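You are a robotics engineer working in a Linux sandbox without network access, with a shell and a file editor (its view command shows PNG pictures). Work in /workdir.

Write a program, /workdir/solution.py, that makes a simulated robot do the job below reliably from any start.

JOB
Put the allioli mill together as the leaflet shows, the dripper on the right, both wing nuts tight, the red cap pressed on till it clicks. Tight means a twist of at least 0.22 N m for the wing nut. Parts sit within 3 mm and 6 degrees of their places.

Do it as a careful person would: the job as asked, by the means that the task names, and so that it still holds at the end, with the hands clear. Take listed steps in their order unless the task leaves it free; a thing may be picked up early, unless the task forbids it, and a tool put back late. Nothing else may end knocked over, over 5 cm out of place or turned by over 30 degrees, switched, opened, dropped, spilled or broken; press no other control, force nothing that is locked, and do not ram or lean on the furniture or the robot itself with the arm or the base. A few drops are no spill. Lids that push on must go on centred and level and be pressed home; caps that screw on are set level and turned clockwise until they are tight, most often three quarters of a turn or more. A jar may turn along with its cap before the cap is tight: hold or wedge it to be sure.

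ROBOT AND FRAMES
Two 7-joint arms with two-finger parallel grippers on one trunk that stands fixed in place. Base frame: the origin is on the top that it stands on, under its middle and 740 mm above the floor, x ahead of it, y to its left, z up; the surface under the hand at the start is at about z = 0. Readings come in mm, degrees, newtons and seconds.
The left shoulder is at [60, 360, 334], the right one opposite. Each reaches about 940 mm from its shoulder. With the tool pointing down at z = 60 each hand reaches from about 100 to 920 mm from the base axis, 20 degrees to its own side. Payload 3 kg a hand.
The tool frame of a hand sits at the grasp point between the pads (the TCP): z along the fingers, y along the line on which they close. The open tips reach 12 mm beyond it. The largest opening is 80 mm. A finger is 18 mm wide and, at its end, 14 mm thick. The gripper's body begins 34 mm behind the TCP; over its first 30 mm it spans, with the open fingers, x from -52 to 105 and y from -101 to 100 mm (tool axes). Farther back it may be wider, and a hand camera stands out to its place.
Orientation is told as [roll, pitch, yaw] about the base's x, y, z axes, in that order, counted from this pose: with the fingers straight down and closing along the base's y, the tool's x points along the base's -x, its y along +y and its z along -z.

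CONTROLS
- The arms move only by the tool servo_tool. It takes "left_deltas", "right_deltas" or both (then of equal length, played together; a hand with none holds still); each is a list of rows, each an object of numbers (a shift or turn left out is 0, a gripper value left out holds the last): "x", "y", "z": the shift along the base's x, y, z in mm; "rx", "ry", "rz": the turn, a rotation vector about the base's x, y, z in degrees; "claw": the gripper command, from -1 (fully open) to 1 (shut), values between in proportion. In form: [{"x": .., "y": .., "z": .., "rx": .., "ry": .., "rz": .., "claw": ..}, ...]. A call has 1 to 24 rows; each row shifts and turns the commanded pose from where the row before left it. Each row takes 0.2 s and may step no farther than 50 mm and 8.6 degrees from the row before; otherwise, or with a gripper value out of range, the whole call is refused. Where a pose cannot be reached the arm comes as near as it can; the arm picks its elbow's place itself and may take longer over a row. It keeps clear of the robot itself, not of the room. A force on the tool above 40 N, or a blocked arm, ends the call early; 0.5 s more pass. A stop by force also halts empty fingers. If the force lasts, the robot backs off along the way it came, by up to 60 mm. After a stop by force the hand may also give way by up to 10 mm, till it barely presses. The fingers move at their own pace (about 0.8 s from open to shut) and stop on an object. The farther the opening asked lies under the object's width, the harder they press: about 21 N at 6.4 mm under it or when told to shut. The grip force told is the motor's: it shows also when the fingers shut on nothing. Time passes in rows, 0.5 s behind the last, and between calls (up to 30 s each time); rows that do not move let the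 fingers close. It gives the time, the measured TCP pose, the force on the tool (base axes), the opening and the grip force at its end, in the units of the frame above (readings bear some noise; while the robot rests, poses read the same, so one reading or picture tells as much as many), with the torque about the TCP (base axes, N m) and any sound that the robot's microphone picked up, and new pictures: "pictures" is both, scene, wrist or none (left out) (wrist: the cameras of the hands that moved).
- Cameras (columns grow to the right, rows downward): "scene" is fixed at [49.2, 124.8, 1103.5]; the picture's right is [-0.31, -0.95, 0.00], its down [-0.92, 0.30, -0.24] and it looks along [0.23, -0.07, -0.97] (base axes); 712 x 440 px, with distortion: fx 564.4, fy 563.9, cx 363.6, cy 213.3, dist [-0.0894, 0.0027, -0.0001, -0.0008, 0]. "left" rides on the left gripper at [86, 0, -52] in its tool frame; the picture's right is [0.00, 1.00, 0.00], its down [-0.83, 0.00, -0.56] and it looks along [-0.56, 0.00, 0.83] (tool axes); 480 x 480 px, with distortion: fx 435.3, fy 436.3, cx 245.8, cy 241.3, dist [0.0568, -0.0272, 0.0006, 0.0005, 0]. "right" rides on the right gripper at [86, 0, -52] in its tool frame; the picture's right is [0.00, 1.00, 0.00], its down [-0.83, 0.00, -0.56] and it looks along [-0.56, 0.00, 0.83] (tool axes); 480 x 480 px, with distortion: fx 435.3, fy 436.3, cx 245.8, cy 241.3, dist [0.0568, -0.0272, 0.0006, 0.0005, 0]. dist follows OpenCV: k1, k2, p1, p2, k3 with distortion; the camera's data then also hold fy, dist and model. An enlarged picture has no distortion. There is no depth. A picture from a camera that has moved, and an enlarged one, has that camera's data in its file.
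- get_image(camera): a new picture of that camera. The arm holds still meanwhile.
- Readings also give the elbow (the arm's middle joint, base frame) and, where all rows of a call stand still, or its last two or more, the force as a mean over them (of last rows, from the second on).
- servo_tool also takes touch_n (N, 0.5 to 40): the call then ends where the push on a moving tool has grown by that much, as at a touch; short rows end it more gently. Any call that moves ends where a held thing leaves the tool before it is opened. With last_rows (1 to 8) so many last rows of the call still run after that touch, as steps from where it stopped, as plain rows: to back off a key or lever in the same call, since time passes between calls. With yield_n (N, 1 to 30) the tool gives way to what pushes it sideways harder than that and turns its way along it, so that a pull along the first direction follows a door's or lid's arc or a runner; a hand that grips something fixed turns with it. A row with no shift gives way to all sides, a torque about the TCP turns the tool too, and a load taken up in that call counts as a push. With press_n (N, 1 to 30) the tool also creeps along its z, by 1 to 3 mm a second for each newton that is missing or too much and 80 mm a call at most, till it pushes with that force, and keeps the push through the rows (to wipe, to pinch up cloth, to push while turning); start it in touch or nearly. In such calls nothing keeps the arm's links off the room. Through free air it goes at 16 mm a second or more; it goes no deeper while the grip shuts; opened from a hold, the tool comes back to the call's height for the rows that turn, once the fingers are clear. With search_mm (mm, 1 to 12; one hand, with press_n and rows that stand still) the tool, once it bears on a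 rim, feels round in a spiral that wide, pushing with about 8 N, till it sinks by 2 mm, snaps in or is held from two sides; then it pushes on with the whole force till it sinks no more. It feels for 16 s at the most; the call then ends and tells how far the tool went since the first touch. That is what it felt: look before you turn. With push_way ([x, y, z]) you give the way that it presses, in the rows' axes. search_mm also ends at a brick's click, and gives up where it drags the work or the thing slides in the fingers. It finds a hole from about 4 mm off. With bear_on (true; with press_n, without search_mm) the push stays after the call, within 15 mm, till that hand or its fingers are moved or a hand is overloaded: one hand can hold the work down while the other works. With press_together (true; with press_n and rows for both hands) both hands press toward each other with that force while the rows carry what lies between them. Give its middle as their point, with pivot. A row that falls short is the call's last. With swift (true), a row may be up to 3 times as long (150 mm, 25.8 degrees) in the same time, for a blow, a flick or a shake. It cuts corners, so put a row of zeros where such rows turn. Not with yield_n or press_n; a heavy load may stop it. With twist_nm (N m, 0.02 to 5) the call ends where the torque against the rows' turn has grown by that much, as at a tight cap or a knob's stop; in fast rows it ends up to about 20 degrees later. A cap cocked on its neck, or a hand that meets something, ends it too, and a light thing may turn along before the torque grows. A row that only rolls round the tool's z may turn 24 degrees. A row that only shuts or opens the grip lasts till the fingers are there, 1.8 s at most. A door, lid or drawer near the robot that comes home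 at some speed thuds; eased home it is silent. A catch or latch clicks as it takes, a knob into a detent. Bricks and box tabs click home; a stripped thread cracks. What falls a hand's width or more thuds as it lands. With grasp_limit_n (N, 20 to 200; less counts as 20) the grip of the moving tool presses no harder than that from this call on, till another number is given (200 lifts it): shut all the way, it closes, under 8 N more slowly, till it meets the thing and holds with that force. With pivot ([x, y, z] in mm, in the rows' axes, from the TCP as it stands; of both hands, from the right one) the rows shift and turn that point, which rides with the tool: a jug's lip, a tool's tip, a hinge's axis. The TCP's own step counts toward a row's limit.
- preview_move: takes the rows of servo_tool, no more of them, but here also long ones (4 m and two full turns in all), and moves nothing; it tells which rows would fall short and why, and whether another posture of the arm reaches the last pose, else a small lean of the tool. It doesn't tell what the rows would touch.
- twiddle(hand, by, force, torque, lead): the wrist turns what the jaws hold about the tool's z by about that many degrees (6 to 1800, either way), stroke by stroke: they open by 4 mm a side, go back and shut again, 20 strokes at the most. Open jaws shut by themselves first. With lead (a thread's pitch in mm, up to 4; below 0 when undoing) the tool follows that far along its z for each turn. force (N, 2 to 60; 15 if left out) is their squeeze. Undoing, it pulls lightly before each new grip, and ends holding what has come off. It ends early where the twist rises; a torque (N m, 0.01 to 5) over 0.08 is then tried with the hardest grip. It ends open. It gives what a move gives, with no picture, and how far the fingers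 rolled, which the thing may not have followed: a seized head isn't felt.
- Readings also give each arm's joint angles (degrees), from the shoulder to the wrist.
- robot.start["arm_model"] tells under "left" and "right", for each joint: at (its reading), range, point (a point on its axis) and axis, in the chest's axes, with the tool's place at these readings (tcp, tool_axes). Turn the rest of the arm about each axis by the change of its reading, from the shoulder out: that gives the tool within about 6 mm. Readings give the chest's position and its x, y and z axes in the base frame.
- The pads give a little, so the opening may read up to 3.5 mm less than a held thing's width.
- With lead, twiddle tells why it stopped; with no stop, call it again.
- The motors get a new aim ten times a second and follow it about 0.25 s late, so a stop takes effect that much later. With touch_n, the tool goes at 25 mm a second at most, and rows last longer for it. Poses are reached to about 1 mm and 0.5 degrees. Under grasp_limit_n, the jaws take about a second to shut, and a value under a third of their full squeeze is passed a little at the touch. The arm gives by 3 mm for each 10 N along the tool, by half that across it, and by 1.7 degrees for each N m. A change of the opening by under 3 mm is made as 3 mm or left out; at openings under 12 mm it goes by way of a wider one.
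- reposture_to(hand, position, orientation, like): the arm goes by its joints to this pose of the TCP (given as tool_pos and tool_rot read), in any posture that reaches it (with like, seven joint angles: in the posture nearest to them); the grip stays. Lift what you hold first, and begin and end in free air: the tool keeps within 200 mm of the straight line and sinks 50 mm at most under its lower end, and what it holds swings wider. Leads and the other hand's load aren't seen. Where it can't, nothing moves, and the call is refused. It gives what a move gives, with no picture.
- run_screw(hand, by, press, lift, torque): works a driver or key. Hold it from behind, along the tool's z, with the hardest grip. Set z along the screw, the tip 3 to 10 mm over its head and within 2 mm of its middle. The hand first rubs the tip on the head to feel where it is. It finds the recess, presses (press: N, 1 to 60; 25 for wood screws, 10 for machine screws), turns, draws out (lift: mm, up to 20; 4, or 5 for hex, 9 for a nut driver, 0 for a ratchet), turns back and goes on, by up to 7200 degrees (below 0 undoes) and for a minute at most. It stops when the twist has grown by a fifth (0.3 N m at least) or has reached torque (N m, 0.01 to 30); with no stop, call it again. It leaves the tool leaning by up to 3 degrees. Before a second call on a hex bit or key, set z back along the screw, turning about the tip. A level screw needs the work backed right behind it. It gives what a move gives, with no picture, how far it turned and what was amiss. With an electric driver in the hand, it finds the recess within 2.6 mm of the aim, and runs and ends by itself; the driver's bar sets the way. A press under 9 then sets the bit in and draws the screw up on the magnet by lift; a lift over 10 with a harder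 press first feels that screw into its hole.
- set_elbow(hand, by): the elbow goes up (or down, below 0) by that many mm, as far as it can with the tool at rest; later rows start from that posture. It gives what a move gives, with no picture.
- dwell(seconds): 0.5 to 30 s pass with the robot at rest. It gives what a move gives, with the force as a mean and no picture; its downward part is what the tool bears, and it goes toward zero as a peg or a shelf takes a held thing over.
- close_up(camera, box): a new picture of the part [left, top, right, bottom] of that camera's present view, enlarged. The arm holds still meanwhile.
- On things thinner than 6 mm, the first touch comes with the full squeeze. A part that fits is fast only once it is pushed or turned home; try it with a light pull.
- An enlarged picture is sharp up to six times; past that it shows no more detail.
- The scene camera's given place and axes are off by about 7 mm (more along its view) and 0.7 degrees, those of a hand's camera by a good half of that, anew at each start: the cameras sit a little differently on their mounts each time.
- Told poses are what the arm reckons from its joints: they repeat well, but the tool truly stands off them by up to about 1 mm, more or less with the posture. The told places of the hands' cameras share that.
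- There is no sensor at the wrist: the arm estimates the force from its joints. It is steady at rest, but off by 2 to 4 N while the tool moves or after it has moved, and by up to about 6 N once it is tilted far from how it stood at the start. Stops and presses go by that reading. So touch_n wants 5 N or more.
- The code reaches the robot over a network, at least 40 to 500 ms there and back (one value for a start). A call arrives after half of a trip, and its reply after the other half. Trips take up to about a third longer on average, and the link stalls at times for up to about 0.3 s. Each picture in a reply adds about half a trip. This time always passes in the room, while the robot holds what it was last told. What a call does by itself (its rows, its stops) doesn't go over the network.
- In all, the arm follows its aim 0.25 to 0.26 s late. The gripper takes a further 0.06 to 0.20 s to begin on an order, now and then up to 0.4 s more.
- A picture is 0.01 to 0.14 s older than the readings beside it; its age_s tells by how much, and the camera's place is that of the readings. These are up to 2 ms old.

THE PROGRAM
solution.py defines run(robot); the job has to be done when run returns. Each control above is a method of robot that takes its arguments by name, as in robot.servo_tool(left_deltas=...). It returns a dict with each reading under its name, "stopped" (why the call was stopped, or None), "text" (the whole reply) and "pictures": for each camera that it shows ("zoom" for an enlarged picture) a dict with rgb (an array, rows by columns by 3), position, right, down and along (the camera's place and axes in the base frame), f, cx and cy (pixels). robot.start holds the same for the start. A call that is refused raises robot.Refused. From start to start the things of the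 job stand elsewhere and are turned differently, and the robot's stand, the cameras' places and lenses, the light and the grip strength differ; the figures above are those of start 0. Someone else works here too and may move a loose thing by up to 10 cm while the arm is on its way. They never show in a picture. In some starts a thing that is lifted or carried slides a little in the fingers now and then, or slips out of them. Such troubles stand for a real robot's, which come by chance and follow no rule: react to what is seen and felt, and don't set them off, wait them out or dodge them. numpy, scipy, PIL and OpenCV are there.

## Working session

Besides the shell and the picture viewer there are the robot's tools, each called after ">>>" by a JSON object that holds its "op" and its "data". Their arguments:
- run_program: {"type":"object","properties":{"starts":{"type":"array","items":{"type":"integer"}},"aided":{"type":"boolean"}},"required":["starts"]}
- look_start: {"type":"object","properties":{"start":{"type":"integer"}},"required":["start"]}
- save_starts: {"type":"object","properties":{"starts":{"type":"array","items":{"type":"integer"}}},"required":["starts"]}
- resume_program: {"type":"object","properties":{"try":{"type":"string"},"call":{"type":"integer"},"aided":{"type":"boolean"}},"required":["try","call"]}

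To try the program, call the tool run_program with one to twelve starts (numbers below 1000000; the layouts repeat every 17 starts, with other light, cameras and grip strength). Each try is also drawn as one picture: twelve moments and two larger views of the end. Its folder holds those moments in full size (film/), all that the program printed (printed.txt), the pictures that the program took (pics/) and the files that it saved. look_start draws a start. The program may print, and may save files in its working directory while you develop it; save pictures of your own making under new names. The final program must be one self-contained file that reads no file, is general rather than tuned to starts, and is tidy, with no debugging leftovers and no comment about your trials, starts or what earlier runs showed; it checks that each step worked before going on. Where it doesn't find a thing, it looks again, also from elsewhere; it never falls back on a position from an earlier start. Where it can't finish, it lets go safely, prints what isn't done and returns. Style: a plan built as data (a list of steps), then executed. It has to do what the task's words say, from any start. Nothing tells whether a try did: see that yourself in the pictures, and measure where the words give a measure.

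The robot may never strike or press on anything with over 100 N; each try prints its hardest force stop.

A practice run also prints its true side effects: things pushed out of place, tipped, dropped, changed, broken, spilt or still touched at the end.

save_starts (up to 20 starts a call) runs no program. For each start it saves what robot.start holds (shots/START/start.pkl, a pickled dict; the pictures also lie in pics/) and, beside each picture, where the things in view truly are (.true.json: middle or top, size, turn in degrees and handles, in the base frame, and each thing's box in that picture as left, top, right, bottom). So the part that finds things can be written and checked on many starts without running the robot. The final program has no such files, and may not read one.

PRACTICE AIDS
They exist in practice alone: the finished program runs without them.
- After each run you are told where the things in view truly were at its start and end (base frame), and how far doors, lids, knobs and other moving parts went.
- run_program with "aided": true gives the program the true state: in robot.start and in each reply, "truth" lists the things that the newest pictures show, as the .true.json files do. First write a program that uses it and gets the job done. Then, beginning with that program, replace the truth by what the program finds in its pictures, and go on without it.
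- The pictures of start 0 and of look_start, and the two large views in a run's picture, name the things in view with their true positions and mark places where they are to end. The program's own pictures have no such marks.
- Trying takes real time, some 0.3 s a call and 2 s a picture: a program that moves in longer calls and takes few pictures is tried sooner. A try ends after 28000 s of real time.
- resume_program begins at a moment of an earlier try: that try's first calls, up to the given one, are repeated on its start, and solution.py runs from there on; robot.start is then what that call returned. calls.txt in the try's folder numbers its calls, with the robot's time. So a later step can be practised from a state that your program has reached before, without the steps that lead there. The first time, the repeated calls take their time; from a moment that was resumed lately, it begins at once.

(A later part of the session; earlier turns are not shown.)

```bash
cd /workdir; cat src/70_skills.py
```

```text
# ------------------------------------------------------------------ skills

CAMERA_AT, CAMERA_ALONG = np.array([86.0, 0.0, -52.0]), np.array([-0.56, 0.0, 0.83])
DOWNWARD_LEAN = 34.0
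OVERVIEW_HEIGHT = 410.0
LIFT, LOOK_GAP = 12.0, 14.0
ATTEMPTS, REGRASPS = 10, 6
NUT_FREE, NUT_DRIVE = 52.0, 21.0  # openings: clear of the wings, and just clear of the boss
WING_LAG = 40.0                   # how far the wings trail the fingers that drive them
NUT_STOP, NUT_TIGHT = 0.45, 0.55  # N m as read; the arm's reading may be 0.2 N m too high
CRANK_PLAY = 5.0


def looking_at(point, yaw, lean, distance):
    """The tool's pose that has the hand camera look at the point."""
    axes = tool_axes(yaw, lean)
    return Pose(point - axes @ (CAMERA_AT + distance * CAMERA_ALONG), axes)


def serves(grasp, fitting_hand):
    """Whether the thing can be fitted or turned up in that grasp, without being put down first."""
    kind = grasp.thing.kind
    return grasp.lean in grasp.pinch.leans and bool(grasp.hand is fitting_hand or kind.lying or kind.sunk > 0)


class Fitter:
    """Finds the parts, fetches them and fits them, keeping track of where everything is."""

    def __init__(self, robot):
        self.mishaps = Trouble, robot.Refused
        self.hands = {name: Hand(robot, name) for name in ('left', 'right')}
        self.room = self.base = None
        self.fitted = {}
        for hand in self.hands.values():
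            hand.home = Pose([380, 320 * hand.side, OVERVIEW_HEIGHT], tool_axes(0, DOWNWARD_LEAN))
            hand.berth = hand.home.shifted((-40, 190 * hand.side, 40))

    # ---- finding things

    def survey(self, step):
        """Finds the mill's base, calibrates both hand cameras on it and maps the table."""
        self.room = Room(self.hands.values())
        for hand in self.hands.values():
            hand.move(hand.pose.raised(max(0.0, OVERVIEW_HEIGHT - hand.pose.p[2])), hand.home)
        self.find_base()
        middles, sides = [], []
        for hand in self.hands.values():
            self.calibrate(hand)
            hand.move(Pose(self.base.pose.p + (40, 0, OVERVIEW_HEIGHT), tool_axes(0, 20)))
            middles.append(hand.look())
            hand.home = Pose(self.base.pose.p + (80, 300 * hand.side, OVERVIEW_HEIGHT), hand.home.R)
            self.retire(hand, hand.home)
            sides.append(hand.look())
        self.discover(LEAFLET, middles[-1:])
        further = ([self.look_from(*lookout)] for lookout in self.lookouts(self.base.pose.p))
        for views in chain([sides, middles], zip(middles + sides), further):
            if self.take_stock(views):
                break

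    def take_stock(self, views):
        """Adds to the map what the views show; tells whether nothing is missing any more."""
        for kind in STOCK:
            self.discover(kind, views)
        return all(len(self.room.all(kind)) == kind.count for kind in STOCK)

    def find_base(self):
        hand = self.hands['left']
        for x, y in ((360, 30), (360, 200), (360, -120), (480, 30)):
            hand.move(Pose([x, y, OVERVIEW_HEIGHT], hand.home.R))
            for match in seek([hand.look()], BASE):
                self.base = self.room.add(BASE, Pose.upright(*match.pose.p, wrap(match.pose.yaw + 90, 180) - 90))
                return
        raise Trouble("the mill's base was not found")

    def calibrate(self, hand):
        """Finds how the camera sits on the hand, and where the base stands as this arm reckons."""
        base = self.base.pose
        views = []
        for yaw, lean, distance in ((20, 15, 290), (-45, 30, 260), (-90, 0, 280), (-135, -10, 320), (-180, 10, 280)):
            hand.move(looking_at(base([0, 0, 60]), yaw * hand.side, lean, distance))
            views.append(hand.look())

        def standing(change):
            return base.nudged([*change[6:9], 0, 0, change[9]])

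        sights = [Sight(view, BASE.shape, lambda change, told=view.told:
                        told.nudged(change[:6]).inverse() @ standing(change), sunk=BASE.sunk) for view in views]
        change = align(sights, (4, 4, 8, 0.5, 0.5, 0.5, 6, 6, 0.5, 1))
        if np.median([sight.support(change)[0] for sight in sights]) < FOUND:
            raise Trouble('the %s camera does not show the base clearly' % hand.name)
        hand.mount = change[:6]
        hand.mill = self.base.pose = standing(change)

    def vacancy(self, kind):
        """A test for poses at which a thing of that kind would rest on something and not inside anything."""
        others = [thing for thing in self.room.things
                  if not thing.lost and not (kind.rest and thing.kind in (HOLDER, BRIDGE_REST))]

        def is_free(pose):
            foot = pose(kind.tints[0][1].mean(0) * (1, 1, 0))[None]
            borne = any(thing.distance(foot) < 1.5 for thing in others if not thing.loose)
            return (borne or pose.p[2] in (0, kind.rest)) and all(thing.distance(foot + 5 * UP) > 3 for thing in others)

        return is_free

    def discover(self, kind, views):
        """Looks for things of that kind that are not on the map yet."""
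        missing = kind.count - len(self.room.all(kind))
        if not missing:
            return
        for match in seek(views, kind, kind.rest, missing, self.vacancy(kind)):
            self.room.add(kind, match.pose, loose=bool(kind.pinches))
            if kind is BRIDGE:
                self.room.add(BRIDGE_REST, match.pose.raised(-BRIDGE.rest))
            if kind in (BEATER, DRIPPER) and self.room.all(BEATER) and self.room.all(DRIPPER):
                self.add_holder(*self.room.all(BEATER), *self.room.all(DRIPPER))

    def add_holder(self, beater, dripper):
        """The holder stands under these two. The beater's turn hardly shows from afar; it hangs in line with it."""
        beater.pose = Pose.upright(*beater.pose.p, heading(beater.pose.p - dripper.pose.p))
        self.room.add(HOLDER, beater.pose @ Pose([-BEATER_SOCKET, 0, -BEATER.rest]))

    def relocate(self, thing, view, spread, close_by=False):
        """Updates a resting thing's place from the view; tells whether it is there."""
        kind = thing.kind if close_by else thing.kind._replace(guesses=())
        match = fit_turned([view], kind, thing.pose, resting_spread(kind, thing.pose, spread),
                           self.room.blockers(thing.pose.p, [thing]), kind.sunk)
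        if match.support > FOUND:
            thing.pose = match.pose
        return match.support > FOUND

    def identify(self, thing, view):
        """The (kind, match) that may show a lost thing, however it lies and whatever it lies on, the best first."""
        part = part_of(thing.kind)
        kinds = [lying(part, *attitude) for attitude in part.falls.attitudes] if part.falls else []
        cases = list(product(kinds + [part] * (part.sunk < 0), (0, BASE_TOP, BRIDGE_TOP)))
        if part.rest or not cases:
            cases.append((part, part.rest))
        found = [(kind, match) for kind, height in cases
                 for match in seek([view], kind, height, is_free=self.vacancy(kind))]
        if kinds:
            found += [(kinds[0], match) for match in seek_propped(view, kinds[0], 0, self.vacancy(kinds[0]))
                      if match.pose.tilt > 4]
        else:
            found += [(propped(part, match.pose), match) for match in seek_propped(view, part, BASE_TOP)]
        if thing.seat:
            match = fit_turned([view], part, thing.seat, (6, 6, 4, 6, 6, 8 if part.period else 0),
                               self.room.blockers(thing.seat.p, [thing]), part.sunk)
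            found.append((part, with_colours(match, [view], part._replace(tints=part.tints[:1]))))
        found = [(kind, match) for kind, match in found
                 if match.support > FOUND and view.covered(match.pose(kind.shape.points)).mean() < 0.7]
        return sorted(found, key=lambda case: -case[1].support)

    def search(self, thing, hand, view):
        """Looks for a lost thing in the view, and makes sure of it in an enlarged picture."""
        thing.lost, tried = True, []
        for kind, match in self.identify(thing, view):
            points = match.pose(kind.shape.points)
            middle = view.project(points.mean(0))
            if len(tried) < 3 and all(np.linalg.norm(middle - other) > 30 for other in tried):
                tried.append(middle)
                for kind, match in self.identify(thing, hand.look_closely(view, points))[:1]:
                    if match.support > SURE:
                        # The beater's square looks the same every quarter turn: the nearest to its last turn holds.
                        quarters = round(wrap(thing.pose.yaw - match.pose.yaw) / 90) if kind is BEATER else 0
                        thing.become(kind, match.pose.spun(90 * quarters))
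                        thing.lost = False
                        return

    def refresh(self, hand, view):
        """Follows the things in view that have moved."""
        for thing in [thing for thing in self.room.things if thing.loose]:
            spots, blockers = thing.pose(thing.kind.tints[0][1]), self.room.blockers(thing.pose.p, [thing])
            if not thing.lost and view.covered(spots, blockers).mean() < 0.3:
                thing.lost = not self.relocate(thing, view, 3)
        for thing in [thing for thing in self.room.things if thing.lost]:
            self.search(thing, hand, view)

    def lookouts(self, near):
        """Hands and their poses that overlook the whole table between them, those near a point first."""
        return sorted(((hand, hand.home.shifted((x, y * hand.side, 0)))
                       for hand, x, y in product(self.hands.values(), (-60, 80), (120, -80, -260))),
                      key=lambda lookout: np.linalg.norm(lookout[1](CAMERA_AT) - near))

    def look_from(self, hand, lookout):
        self.work_with(hand)
        self.retire(hand, lookout)
        hand.open_to(80)
        return hand.look()

    def locate(self, kind, fitting_hand):
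        """The loose things of that kind. Looks from home and, while any is missing, from other places."""
        near = next((thing.pose.p for thing in self.room.all(kind) if thing.lost), fitting_hand.home.p)
        for hand, lookout in [(fitting_hand, fitting_hand.home)] + self.lookouts(near):
            view = self.look_from(hand, lookout)
            self.refresh(hand, view)
            self.discover(kind, [view])
            things = [thing for thing in self.room.all(kind) if thing.loose and not thing.lost]
            if things and not any(thing.lost for thing in self.room.all(kind)):
                break
        if not things:
            raise Trouble('the %s was not found' % kind.name)
        return things

    # ---- keeping the arms out of each other's way

    def retire(self, hand, goal):
        """Sends the empty hand to a pose high above the table."""
        if hand.aim.gap(goal)[0] > 5:
            rise = hand.aim.raised(max(0.0, SAFE_HEIGHT - hand.aim.p[2]))
            hand.move(*(self.room.route(hand, goal) or (rise, goal)))
            hand.straighten()

    def park(self, hand):
        self.retire(hand, hand.berth)

    def work_with(self, hand):
        """Has the other hand wait aside, and takes the base's place as this one reckons it."""
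        for other in self.hands.values():
            if other is not hand:
                self.park(other)
        self.base.pose = hand.mill

    def unfold(self, hand):
        """Where the arm has had to swing its elbow aside: moves away from the shoulder and raises it again."""
        if hand.elbow_swing() > 100:
            out = hand.shoulder + 380 * unit((hand.aim.p - hand.shoulder) * (1, 1, 0))
            route = self.room.route(hand, Pose([out[0], out[1], SAFE_HEIGHT], hand.aim.R))
            if route:
                hand.move(*route, step=30.0)
                hand.raise_elbow()

    # ---- fetching

    def grasps(self, thing, fitting_hand):
        """Yields (cost, way to take the thing), the best first.
        A light thing may be taken off the hand's middle: the closing finger rakes it in."""
        offers, detour = [], 3 if thing.kind.lying else 2
        for hand, (rank, pinch) in product(self.hands.values(), enumerate(thing.kind.pinches)):
            for yaw, lean, side in product(pinch.yaws or range(0, 360, 15), LEANS, (1, -1) if pinch.rim else (1,)):
                grasp = Grasp(thing, hand, pinch, yaw, lean, side)
                tool = grasp.tool
                cost = (2 * strain(hand, tool) + abs(lean) / 40 + abs(hand.wrist_turn(tool)) / 900
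                        + 1.2 * rank / max(8, len(thing.kind.pinches))
                        + 0.8 * (hand is not fitting_hand) + detour * (not serves(grasp, fitting_hand))
                        + 8 * bool(pinch.rim) * abs(direction(yaw + 90) @ thing.pose.R[:, 2])
                        + sum(np.less(tool.gap(failed), (30, 20)).all() for failed in thing.failed_tools))
                for offset in np.array([0, -1, 1, -0.5, 0.5]) * pinch.rake if pinch.rake else (0,):
                    offers.append((cost + (1.5 + abs(offset) / 30) * bool(offset), grasp._replace(offset=offset)))
        return cheapest([offer for offer in offers if offer[0] < 10],
                        lambda grasp: crowding(self.room.hand_room(grasp.hand, grasp.tool, grasp.opening, [thing])))

    def approach(self, things, fitting_hand):
        """Brings the best suited hand above the handiest of the things; returns its grasp."""
        offers = heapq.merge(*(self.grasps(thing, fitting_hand) for thing in things), key=lambda offer: offer[0])
        for _, grasp in islice(offers, 80):
            hand, tool = grasp.hand, grasp.tool
            self.work_with(hand)
            inward = 3 * unit((hand.shoulder - tool.p) * (1, 1, 0))
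            route = self.room.route(hand, backed_off(tool, HOVER), then=[tool.shifted(inward), tool.raised(LIFT)])
            if route:
                hand.grasp = grasp
                hand.open_to(grasp.opening)
                hand.move(*route)
                return grasp
        raise Trouble('the %s is out of reach' % things[0].kind.name)

    def hover(self, things, fitting_hand):
        """Approaches one of the things until a look from close by bears the grasp out; returns that grasp."""
        for _ in range(4):
            grasp = self.approach(things, fitting_hand)
            thing, planned, view = grasp.thing, grasp.tool, grasp.hand.look()
            if not self.relocate(thing, view, 3, close_by=True):
                thing.failed_tools.append(planned)
                self.search(thing, grasp.hand, view)
            elif np.less(planned.gap(grasp.tool), (3.5, 5)).all():
                return grasp
            if thing.lost:
                break
        raise Trouble('the %s is not where it was' % thing.kind.name)

    def pick(self, grasp):
        """Takes the thing under the hand and lifts it a little."""
        thing, hand, pinch = grasp[:3]
< truncated lines 287-322 >
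...ide.
            hand.grip = hand.grip.nudged([0, 0, 0, 28, 0, 0])

    def study_load(self, hand):
        """Measures how the held thing sits in the fingers, where it may have slid; returns the views used."""
        kind, pose, view = hand.load.kind, hand.pose @ hand.grip, hand.look()
        points = pose(kind.shape.points)
        views = [view, hand.look_closely(view, np.vstack([points, points - (LOOK_GAP + 8) * UP]))]
        about = Pose.upright(*hand.pose.p, hand_yaw(hand.pose))
        spread = (1, 1, 1, 2, 2, 3) if hand.grasp.pinch.rim else (2, 0.5, 1, 0.7, 2, 8 if kind is NUT else 1.5)
        match = fit_turned(views, kind, pose, spread, about=about)
        slid = fit(views[:1], kind.shape, pose, np.maximum(spread, (4, 0, 4, 0, 8, 0)), about=about)
        slid = fit(views, kind.shape, slid.pose, spread, about=about)
        match = slid if slid.support > match.support + 0.04 else match
        if match.support < FOUND - 0.1:
            raise Trouble('the %s is not seen in the hand' % kind.name)
        hand.grip = hand.pose.inverse() @ match.pose
        return views

    def carry(self, hand, pose, above):
        """Brings the held thing to that height above a pose; tells whether the arm could do it."""
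        tool = pose @ hand.grip.inverse()
        route = self.room.route(hand, tool.raised(above), then=[tool])
        if route:
            hand.move(*route, step=30.0)
        return bool(route)

    def put_down(self, hand, pose):
        """Stands the held thing at that pose; tells whether the arm could get there."""
        if not self.carry(hand, pose, max(0.0, hand.load.kind.sunk) + LOOK_GAP):
            return False
        hand.feel(pose @ hand.grip.inverse(), 2.0, force=6.0)
        self.let_go(hand, pose)
        return True

    def let_go(self, hand, pose):
        """Opens the fingers on a thing that rests at that pose and draws back."""
        hand.load.pose, hand.load = pose, None
        hand.open_to(hand.grasp.opening)
        hand.move(backed_off(hand.aim, 15), step=7.5)
        hand.move(backed_off(hand.aim, HOVER - 15), step=25.0)

    def free_spots(self, hand, fitting_hand):
        """Yields (cost, pose on the table from which the held thing can be taken properly), the best first.
        Where the hand reaches lower than the thing, that pose is a little above the table."""
        thing, offers = hand.load, []
        lowest = hand.grip.local(np.vstack([HAND_POINTS, finger_points(hand.opening)]))[:, 2].min()
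        next_grasps = [Grasp(thing, fitting_hand, pinch, yaw, lean) for pinch in thing.kind.pinches[:2]
                       for yaw in pinch.yaws or range(0, 360, 45) for lean in pinch.leans[:1]]
        for x, y in product(range(-160, 221, 20), range(-400, 401, 25)):
            place = self.base.pose.p * (1, 1, 0) + (x, y, max(0.0, LEAST_ROOM + 0.5 - lowest))
            cost = (3 * strain(fitting_hand, Pose(place + 15 * UP, tool_axes(0)))
                    + thing.pose.gap(Pose(place))[0] / 250)
            if cost < 5 and self.room.clearance(place[None], [thing], 50) >= 50:
                for swing in range(0, 360, 30):
                    pose = Pose.upright(*place, thing.pose.yaw + swing)
                    tool = pose @ hand.grip.inverse()
                    offers.append((cost + 2 * strain(hand, tool) + hand.aim.gap(tool)[1] / 400, pose))

        def retaking(grasp, pose):
            tool = grasp.tool_at(pose)
            room = self.room.hand_room(fitting_hand, tool, grasp.opening, [thing])
            return min(8.0, 2 * strain(fitting_hand, tool) + crowding(room))

        def surcharge(pose):
            room = self.room.hand_room(hand, pose @ hand.grip.inverse(), hand.grasp.opening, [thing])
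            cost = crowding(min(room, self.room.clearance(pose(bulk_points(thing.kind)), [thing], 40) / 2))
            return cost if cost == np.inf else cost + min((retaking(grasp, pose) for grasp in next_grasps), default=0)

        return cheapest(offers, surcharge)

    def set_aside(self, hand, fitting_hand):
        """Puts the held thing down where it is easy to take. One that may topple there has to be found anew."""
        thing = hand.load
        if not any(self.put_down(hand, pose) for _, pose in islice(self.free_spots(hand, fitting_hand), 20)):
            raise Trouble('there is no free spot for the %s' % thing.kind.name)
        thing.lost = bool(thing.kind.lying or thing.pose.p[2] > 3)
        thing.pose = thing.pose.raised(-thing.pose.p[2])

    def fetch(self, kind, fitting_hand):
        """Returns the hand that now holds a loose thing of that kind the way that it is fitted."""
        for _ in range(REGRASPS):
            for hand in self.hands.values():
                if hand.load and hand.load.kind.lying and serves(hand.grasp, fitting_hand):
                    self.turn_up(hand)
                if hand.load and serves(hand.grasp, fitting_hand):
                    return hand
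                if hand.load:
                    self.set_aside(hand, fitting_hand)
            self.pick(self.hover(self.locate(kind, fitting_hand), fitting_hand))
        raise Trouble('the %s cannot be taken upright' % kind.name)

    # ---- fitting

    def under(self, step):
        return self.fitted[step.onto] if step.onto else self.base

    def seat_of(self, step):
        """Where the step's part belongs, given where the part under it is."""
        return self.under(step).pose @ Pose(step.at)

    def bring(self, step, hand):
        """Carries the part to just above its seat; returns the part's turn against the seat."""
        seat, offers = self.seat_of(step), []
        for swing in range(0, 360, 15 if step.twirl < np.inf else step.kind.period):
            tool = seat.spun(swing) @ hand.grip.inverse()
            askew = abs(wrap(hand_yaw(tool) - self.base.pose.yaw - step.facing))
            twirl = step.twirl if swing % (step.kind.period or 360) else 0
            offers.append((2 * strain(hand, tool) + askew / 30 + twirl, (swing, tool)))
        touching, opening = [hand.load, self.fitted.get(step.onto)], hand.grasp.opening
        offers = cheapest(offers, lambda option: crowding(self.room.hand_room(hand, option[1], opening, touching)))
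        for _, (swing, _) in islice(offers, 8):
            if self.carry(hand, seat.spun(swing), step.depth + LOOK_GAP):
                return swing
        raise Trouble('the seat of the %s is out of reach' % step.kind.name)

    def aim(self, step, hand, swing):
        """Measures part and seat in one picture; returns the tool's pose that seats the part."""
        views, under = self.study_load(hand), self.under(step)
        blockers = self.room.blockers(under.pose.p, [under, hand.load])
        match = fit_turned(views, under.kind, under.pose, (1, 1, 0, 0, 0, 3 if under.kind is BEATER else 0),
                           blockers + [(hand.load.kind.shape, hand.pose @ hand.grip)])
        if match.support > FOUND:
            under.pose = match.pose
        return self.seat_of(step).spun(swing) @ hand.grip.inverse()

    def insert(self, step, hand):
        """Lowers the held part onto its seat, feeling round for the way in where it bears on a rim."""
        self.unfold(hand)
        swing = self.bring(step, hand)
        for _ in range(3):
            goal = self.aim(step, hand, swing)
            if goal.gap(hand.aim)[1] > 90:
                raise Trouble('the %s is held the wrong way round' % step.kind.name)
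            hand.clicked = False
            hand.move(goal.raised(step.depth + 3), step=6.0)
            hand.settle(goal.raised(step.depth + 3))
            if step.depth < 30 or not hand.feel(goal.raised(15), 4.0, force=6.0):
                hand.feel(goal.raised(-2.5), 2.0, force=6.0)
            for seconds, search in ((1.0, {}), (0.4, {'search_mm': 3})):
                if hand.pose.p[2] > goal.p[2] + step.slack and hand.has_grip():
                    hand.press(10, seconds, **search)
            if not hand.has_grip():
                raise Trouble('the %s has slipped out' % step.kind.name)
            if hand.pose.p[2] < goal.p[2] + step.slack:
                if hand.pose.gap(goal)[1] > 1.5:
                    hand.move(Pose(hand.aim.p, goal.R))
                return
            hand.move(hand.aim.raised(goal.p[2] + step.depth + LOOK_GAP - hand.aim.p[2]), step=6.0)
        raise Trouble('the %s does not go into its place' % step.kind.name)

    def measure(self, hand, thing):
        """The pose of a thing on the mill, seen by the hand above it."""
        views, blockers = [hand.look()], self.room.blockers(thing.pose.p, [thing])
        spread = np.array([1.5, 1.5, 2, 2, 3, 6 if thing.kind.period else 0])
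        match = fit_turned(views, thing.kind, thing.pose, spread, blockers)
        if match.support < FOUND + 0.2:
            match = best_of([match, fit_turned(views, thing.kind, thing.pose, 3 * spread, blockers)])
        if match.support < FOUND:
            raise Trouble('the %s is not seen in its place' % thing.kind.name)
        return match.pose

    def mount(self, step):
        """Fetches a part, fits it and checks how it sits."""
        hand = self.fetch(step.kind, self.hands[step.hand])
        thing = hand.load
        thing.seat = self.seat_of(step)
        self.insert(step, hand)
        if step.finish:
            step.finish(self, step, hand)
        seat = self.seat_of(step)
        self.let_go(hand, seat.spun((hand.pose @ hand.grip).yaw - seat.yaw) if thing.kind is NUT else seat)
        pose = self.measure(hand, thing)
        if np.greater(pose.gap(thing.pose), (3, 90)).any() or pose.tilt > step.tilt:
            thing.pose = pose
            raise Trouble('the %s does not sit properly' % step.name)
        thing.loose, self.fitted[step.name] = False, thing

    def press_home(self, step, hand):
        hand.press(15, 2)

    def click_on(self, step, hand):
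        """Presses, ever harder, until the click is heard."""
        for force in (15, 22, 30):
            hand.press(force, 2)
            if hand.clicked:
                return
        raise Trouble('the %s does not click' % step.name)

    def line_up(self, step):
        """Turns the crank, and the beater with it, until it lies along the bridge."""
        hand, crank = self.hands[step.hand], self.fitted[step.crank]
        grasp = hand.grasp = Grasp(crank, hand, CRANK.pinches[0], 180)
        for _ in range(3):
            hand.open_to(grasp.opening)
            hand.move(backed_off(grasp.tool, HOVER), step=20.0)
            crank.pose = self.measure(hand, crank)
            error = wrap(self.base.pose.yaw - crank.pose.yaw)
            if abs(error) < 2.5:
                return
            hand.move(backed_off(grasp.tool, HOVER))
            if hand.feel(grasp.tool, 5.0):
                raise Trouble('the fingers met something beside the crank')
            hand.open_to(0)
            for angle in (error + np.sign(error) * CRANK_PLAY, error):
                hand.move(grasp.tool_at(crank.pose.spun(angle)))
            crank.pose = crank.pose.spun(error)
        raise Trouble('the crank does not line up')

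    def tighten(self, step):
        """Runs a wing nut down in half turns, the fingers standing round its boss and driving the wings."""
        hand, nut = self.hands[step.hand], self.fitted[step.nut]
        centre = nut.pose.p * (1, 1, 0) + (BRIDGE_TOP + 17) * UP
        middle = -hand.wrist_turn(Pose(centre, tool_axes(0)))

        def at(yaw):
            return Pose(centre, tool_axes(middle + yaw))

        first = wrap(self.measure(hand, nut).yaw - middle - 50, 180) + 50
        hand.roll(NUT_FREE, at(first).raised(30), 8.0)
        if hand.feel(at(first), 5.0):
            raise Trouble('the fingers met something beside the wing nut')
        for start in [first] + [90 + WING_LAG / 2] * 19:
            hand.roll(NUT_FREE, at(start), 23.0)
            if self.drive_wings(hand, at(-90 - WING_LAG / 2)):
                break
        else:
            raise Trouble('the wing nut does not get tight')
        nut.pose = Pose.upright(*centre[:2], BRIDGE_TOP, hand_yaw(hand.pose) + WING_LAG)
        hand.roll(NUT_FREE, hand.aim.spun(-10), 10.0)
        hand.move(hand.aim.raised(HOVER), step=15.0)
        pose = self.measure(hand, nut)
        if pose.p[2] > nut.pose.p[2] + 2:
            raise Trouble('the wing nut is not down on the bridge')
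        nut.pose = nut.pose.spun(pose.yaw - nut.pose.yaw)

    def drive_wings(self, hand, end):
        """One stroke. Where it meets resistance it goes on in small steps; tells whether the nut is tight."""
        if hand.roll(NUT_DRIVE, end, 12.0, twist_nm=NUT_STOP):
            for pose in hand.glide(hand.aim, end, 5.0, 4.0):
                hand.play(rows_through([hand.aim, pose]), pose)
                if hand.twist() > NUT_TIGHT:
                    return True
        return False

    # ---- mishaps

    def perform(self, action, step):
        """Carries a step out, starting it over where something goes wrong."""
        for attempt in range(ATTEMPTS):
            try:
                if attempt:
                    self.recover()
                return action(self, step)
            except self.mishaps as mishap:
                print('%s: %s' % (step.name, mishap))
        raise Trouble('gave up at the step "%s"' % step.name)

    def recover(self):
        for hand in self.hands.values():
            self.draw_back(hand)

    def draw_back(self, hand):
        """Notes a part that has slipped out, and takes the hand back from what it may touch."""
        if hand.load:
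            hand.open_to(0)
            if hand.has_grip():
                hand.feel(hand.aim.raised(LIFT), 4.0, force=15.0)
                return
            hand.load.pose = Pose.upright(*hand.pose.p[:2], 0, (hand.pose @ hand.grip).yaw)
            hand.load.lost, hand.load = True, None
        if hand.grasp and hand.pose.p[2] < SAFE_HEIGHT and not self.room.is_open(hand, hand.aim, hand.aim):
            hand.open_to(max(hand.opening, hand.grasp.opening))
            hand.move(backed_off(hand.aim, HOVER), step=15.0)

    def stand_down(self):
        """Puts back whatever is still held and takes both hands away from the mill."""
        for hand in self.hands.values():
            for move in (self.draw_back, self.put_back, self.lay_down, self.park):
                try:
                    move(hand)
                except self.mishaps as mishap:
                    print(mishap)

    def put_back(self, hand):
        thing = hand.load
        if thing and self.room.hand_room(hand, thing.pose @ hand.grip.inverse(), hand.opening, [thing]) > LEAST_ROOM:
            self.put_down(hand, thing.pose)

    def lay_down(self, hand):
        """Lowers what is still held until it bears on something, and lets go."""
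        if hand.load:
            hand.feel(hand.aim.raised(-hand.aim.p[2]), 4.0, force=6.0)
            self.let_go(hand, hand.pose @ hand.grip)
```

```bash
cd /workdir; cat src/80_plan.py
```

```text
# -------------------------------------------------------------------- plan

Survey = namedtuple('Survey', 'name')
Mount = namedtuple('Mount', 'name kind hand onto at depth facing twirl slack tilt finish',
                   defaults=(0.0, 2.5, 5.0, None))
Mount.__doc__ = """Fit a part. onto, at: the part that takes it (None: the base) and the place on that;
depth: how far it goes on; facing: the hand's best yaw against the base; twirl: the cost of any other turn
than the leaflet's; slack: how far it may stand proud before the finish; tilt: how far it may lean afterwards."""
Tighten = namedtuple('Tighten', 'name nut hand')
LineUp = namedtuple('LineUp', 'name crank hand')
ACTIONS = {Survey: Fitter.survey, Mount: Fitter.mount, Tighten: Fitter.tighten, LineUp: Fitter.line_up}

PLAN = [
    Survey('finding the parts'),
    Mount('mortar', MORTAR, 'left', None, (0, 0, 18), depth=7, facing=0),
    Mount('splash ring', RING, 'left', 'mortar', (0, 0, 55), depth=7, facing=0),
    Mount('bridge', BRIDGE, 'left', None, (0, 0, POST_TOP), depth=26, facing=0, twirl=np.inf),
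    Mount('left wing nut', NUT, 'right', None, (-POST_X, 0, STUD_TOP - 6), depth=6, facing=90, slack=2, tilt=8),
    Tighten('left nut tight', 'left wing nut', 'right'),
    Mount('right wing nut', NUT, 'right', None, (POST_X, 0, STUD_TOP - 6), depth=6, facing=90, slack=2, tilt=8),
    Tighten('right nut tight', 'right wing nut', 'right'),
    Mount('beater', BEATER, 'right', 'bridge', (0, 0, -69), depth=83, facing=135, twirl=6),
    Mount('dripper', DRIPPER, 'right', 'bridge', (DRIPPER_X, 0, -8), depth=22, facing=180, slack=3),
    Mount('dripper lid', LID, 'right', 'dripper', (0, 0, 55), depth=7, facing=180, slack=4, finish=Fitter.press_home),
    # The crank sags towards its knob until the cap holds it down.
    Mount('crank', CRANK, 'right', 'beater', (0, 0, 143), depth=21, facing=180, twirl=np.inf, tilt=10),
    Mount('red cap', CAP, 'right', 'beater', (0, 0, 154), depth=10, facing=180, slack=5, finish=Fitter.click_on),
    LineUp('crank to the left', 'crank', 'right'),
]


def run(robot):
    fitter, left_to_do = Fitter(robot), list(PLAN)
    try:
        for step in PLAN:
            fitter.perform(ACTIONS[type(step)], step)
            left_to_do.pop(0)
    except fitter.mishaps as mishap:
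        print(mishap)
    fitter.stand_down()
    print('Not done: ' + ', '.join(step.name for step in left_to_do) if left_to_do else 'The mill is put together.')
```

```bash
cd /workdir; sed -n 283,326p src/70_skills.py; cat src/50_arm.py
```

```text
    def pick(self, grasp):
        """Takes the thing under the hand and lifts it a little."""
        thing, hand, pinch = grasp[:3]
        thing.failed_tools.append(grasp.tool)
        thing.lost = True
        hand.feel(backed_off(grasp.tool, 40), 5.0)
        if hand.feel(grasp.tool, 5.0) and hand.pose.gap(grasp.tool)[0] > 2.5:
            raise Trouble('the fingers met something beside the %s' % thing.kind.name)
        self.relocate(thing, hand.look(), 1)
        hand.settle(grasp.tool)
        hand.open_to(0)
        if not hand.has_grip():
            raise Trouble('the %s is not between the fingers' % thing.kind.name)
        thing.failed_tools.pop()
        thing.lost = False
        if not pinch.leans:
            lowest = thing.pose(thing.kind.shape.points)[:, 2].min()
            thing.pose = Pose.upright(*thing.pose.p[:2], lowest, thing.pose.yaw)
        hand.load, hand.grasp, hand.grip = thing, grasp._replace(offset=0.0), hand.pose.inverse() @ thing.pose
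        if not pinch.rim:
            hand.grip.p[1] -= hand.grip([*pinch.at, pinch.height])[1]
        hand.move(hand.aim.raised(LIFT), step=6.0)

    def turn_up(self, hand):
        """Reckons the fallen part in the hand as turned up, as far as the hand can lean the other way.
        One that cannot stand on the table is turned right up and fitted in the same grasp."""
        thing, grasp = hand.load, hand.grasp
        part, attitude, tilt, spin = thing.kind.lying
        direct = part.sunk > 0 and tilt < 120
        reach = tilt if direct else max(abs(grasp.lean - lean) for lean in LOW_LEANS)
        swings = [tilt] + [tilt - lower for lower, _ in part.falls.attitudes if lower < tilt]
        swing = max((swing for swing in swings if swing <= reach), default=reach)
        lean = grasp.lean - np.sign(grasp.lean) * swing
        thing.become(part if swing == tilt else lying(part, tilt - swing, spin), thing.pose)
        upright = hand.grip.spun(grasp.yaw - 180 * (grasp.lean < 0)) @ attitude
        hand.grip = upright @ thing.kind.lying.pose.inverse() if thing.kind.lying else upright
        hand.grasp = grasp._replace(lean=lean, pinch=grasp.pinch._replace(leans=(lean,) * direct))
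        if part is CRANK and tilt > 120:
            # Stood straight on its end it would fall back; leant sideways too, it topples onto its side.
            hand.grip = hand.grip.nudged([0, 0, 0, 28, 0, 0])

    def study_load(self, hand):
        """Measures how the held thing sits in the fingers, where it may have slid; returns the views used."""


# -------------------------------------------------------------------- arms

class Trouble(Exception):
    """Something did not come off as it should."""


def rows_through(poses):
    """The servo rows that lead from the first pose through the others."""
    return [dict(zip(('x', 'y', 'z', 'rx', 'ry', 'rz'), map(float, (*(b.p - a.p), *turn_vector(b.R @ a.R.T)))))
            for a, b in zip(poses, poses[1:])]


def claw_row(width):
    return {'claw': float(np.clip(1 - width / 40, -1, 1))}


def hand_yaw(tool):
    return heading(tool.R[:, 1]) - 90


class Hand:
    """One arm with its gripper and its camera."""
    ROWS = 24
    EASY_POSTURE = [0, -20, 0, 125, 0, 105, 0]

    def __init__(self, robot, name):
        self.robot, self.name = robot, name
        self.side = 1 if name == 'left' else -1
        chest = Pose(robot.start['chest position'], np.transpose(robot.start['chest axes']))
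        self.shoulder = chest(robot.start['arm_model'][name]['point'][0])
        self.mount = np.zeros(6)
        self.home = self.berth = self.mill = self.load = self.grasp = self.grip = None
        self.clicked = False
        self.note(robot.start)
        self.aim = self.pose

    def note(self, reply):
        axes = Rotation.from_euler('xyz', reply[self.name + '_tool_rot'], degrees=True).as_matrix()
        self.pose = Pose(reply[self.name + '_tool_pos'], axes @ TOOL_DOWN)
        self.opening = reply[self.name + '_opening']
        self.elbow = np.array(reply[self.name + '_elbow'])
        self.clicked |= bool(re.search('heard:.*(snap|click)', reply['text']))
        self.reply = reply

    def has_grip(self):
        """Whether the opening fits the thing that the fingers are meant to hold."""
        pinch = self.grasp.pinch
        return max(2.0, pinch.width - pinch.give) < self.opening < pinch.width + 4

    def wrist_turn(self, tool):
        """The hand's yaw against the arm's plane, counted from the middle of the wrist's range."""
        return wrap(hand_yaw(tool) - heading(tool.p - self.shoulder) + 45 * self.side)

    def glide(self, start, goal, step, swing):
        """Poses on the way to the goal, turning the way round that the wrist allows."""
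        spin = (self.wrist_turn(goal) - self.wrist_turn(start)
                + wrap(heading(goal.p - self.shoulder) - heading(start.p - self.shoulder)))
        if start.gap(goal)[1] < 20:
            spin = wrap(spin)
        rest = turn_vector((turn(spin * UP) @ start.R).T @ goal.R)
        count = int(max(start.gap(goal)[0] / step, np.linalg.norm([spin, *rest]) / swing)) + 1
        return [Pose(start.p + share * (goal.p - start.p), turn(share * spin * UP) @ start.R @ turn(share * rest))
                for share in np.arange(1, count + 1) / count]

    def way(self, goals, step, swing):
        poses = [self.aim]
        for goal in goals:
            poses += self.glide(poses[-1], goal, step, swing)
        return poses

    def can_reach(self, *goals):
        rows = rows_through(self.way(goals, 300, 60))
        return 'fall short' not in self.robot.preview_move(**{self.name + '_deltas': rows})['text']

    def play(self, rows, goal, **options):
        """Plays rows that end at the goal; tells why they were stopped, if they were.
        The aim is where the motors are reckoned to be sent: the hand stands a little off it, by chance."""
        for first in range(0, len(rows), self.ROWS):
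            self.note(self.robot.servo_tool(**{self.name + '_deltas': rows[first:first + self.ROWS]}, **options))
            if self.reply['stopped']:
                break
        miss, angle = self.pose.gap(goal)
        self.aim = goal.towards(self.pose, 1.0 if self.reply['stopped'] or miss > 2 or angle > 2 else 0.3)
        return self.reply['stopped']

    def move(self, *goals, step=45.0):
        """Goes through the goals in free air."""
        stopped = self.play(rows_through(self.way(goals, step, 8.0)), goals[-1])
        if stopped:
            raise Trouble('the %s hand was stopped: %s' % (self.name, stopped))
        if self.pose.gap(goals[-1])[0] > 12:
            raise Trouble('the %s hand did not get there' % self.name)

    def feel(self, goal, step, force=8.0):
        """Goes slowly to the goal; tells whether it touched something first."""
        return bool(self.play(rows_through(self.way([goal], step, 3.0)), goal, touch_n=force))

    def settle(self, goal):
        """Works off what is left of the way to a near goal."""
        for _ in range(3):
            miss, angle = self.pose.gap(goal)
            if miss < 0.6 and angle < 0.5:
                break
            self.move(goal, step=10.0)

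    def press(self, force, seconds, **options):
        """Pushes straight down with that force."""
        return self.play([{'z': 0.0}] * round(seconds / 0.2), self.aim, press_n=force, push_way=[0, 0, -1], **options)

    def open_to(self, width):
        self.play([claw_row(width)], self.aim)

    def roll(self, width, goal, step, **options):
        """Sets the opening, then turns to the goal; tells why it was stopped, if it was."""
        return self.play([claw_row(width)] + rows_through(self.way([goal], 5.0, step)), goal, **options)

    def twist(self):
        """The torque that works against a clockwise turn."""
        return self.reply[self.name + '_moment'][2]

    def view(self, picture, table=None):
        return View(picture, self.mount, finger_places(self.pose, self.opening), table)

    def look(self):
        return self.view(self.robot.get_image(camera=self.name)['pictures'][self.name])

    def look_closely(self, view, points):
        """An enlarged picture of the part of the view in which the points lie."""
        pixels = np.clip(view.project(points), 0, view.size - 1)
        half = np.clip(np.ptp(pixels, axis=0).max() / 2 + 14, 60, view.size.min() / 2 - 1)
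        middle = np.clip((pixels.min(0) + pixels.max(0)) / 2, half, view.size - half)
        box = [int(edge) for edge in (*(middle - half), *(middle + half))]
        return self.view(self.robot.close_up(camera=self.name, box=box)['pictures']['zoom'], view.table)

    def elbow_swing(self):
        """How far the elbow stands beside the plane through shoulder and hand."""
        return abs(np.cross(unit((self.pose.p - self.shoulder) * (1, 1, 0)), self.elbow - self.shoulder)[2])

    def raise_elbow(self):
        self.note(self.robot.set_elbow(hand=self.name, by=400))

    def straighten(self):
        """High in free air: undoes the twist that the upper arm has gathered."""
        if abs(self.reply[self.name + '_joint angles'][2]) > 35:
            self.note(self.robot.reposture_to(hand=self.name, position=self.reply[self.name + '_tool_pos'],
                                              orientation=self.reply[self.name + '_tool_rot'], like=self.EASY_POSTURE))
            self.aim = self.pose
```

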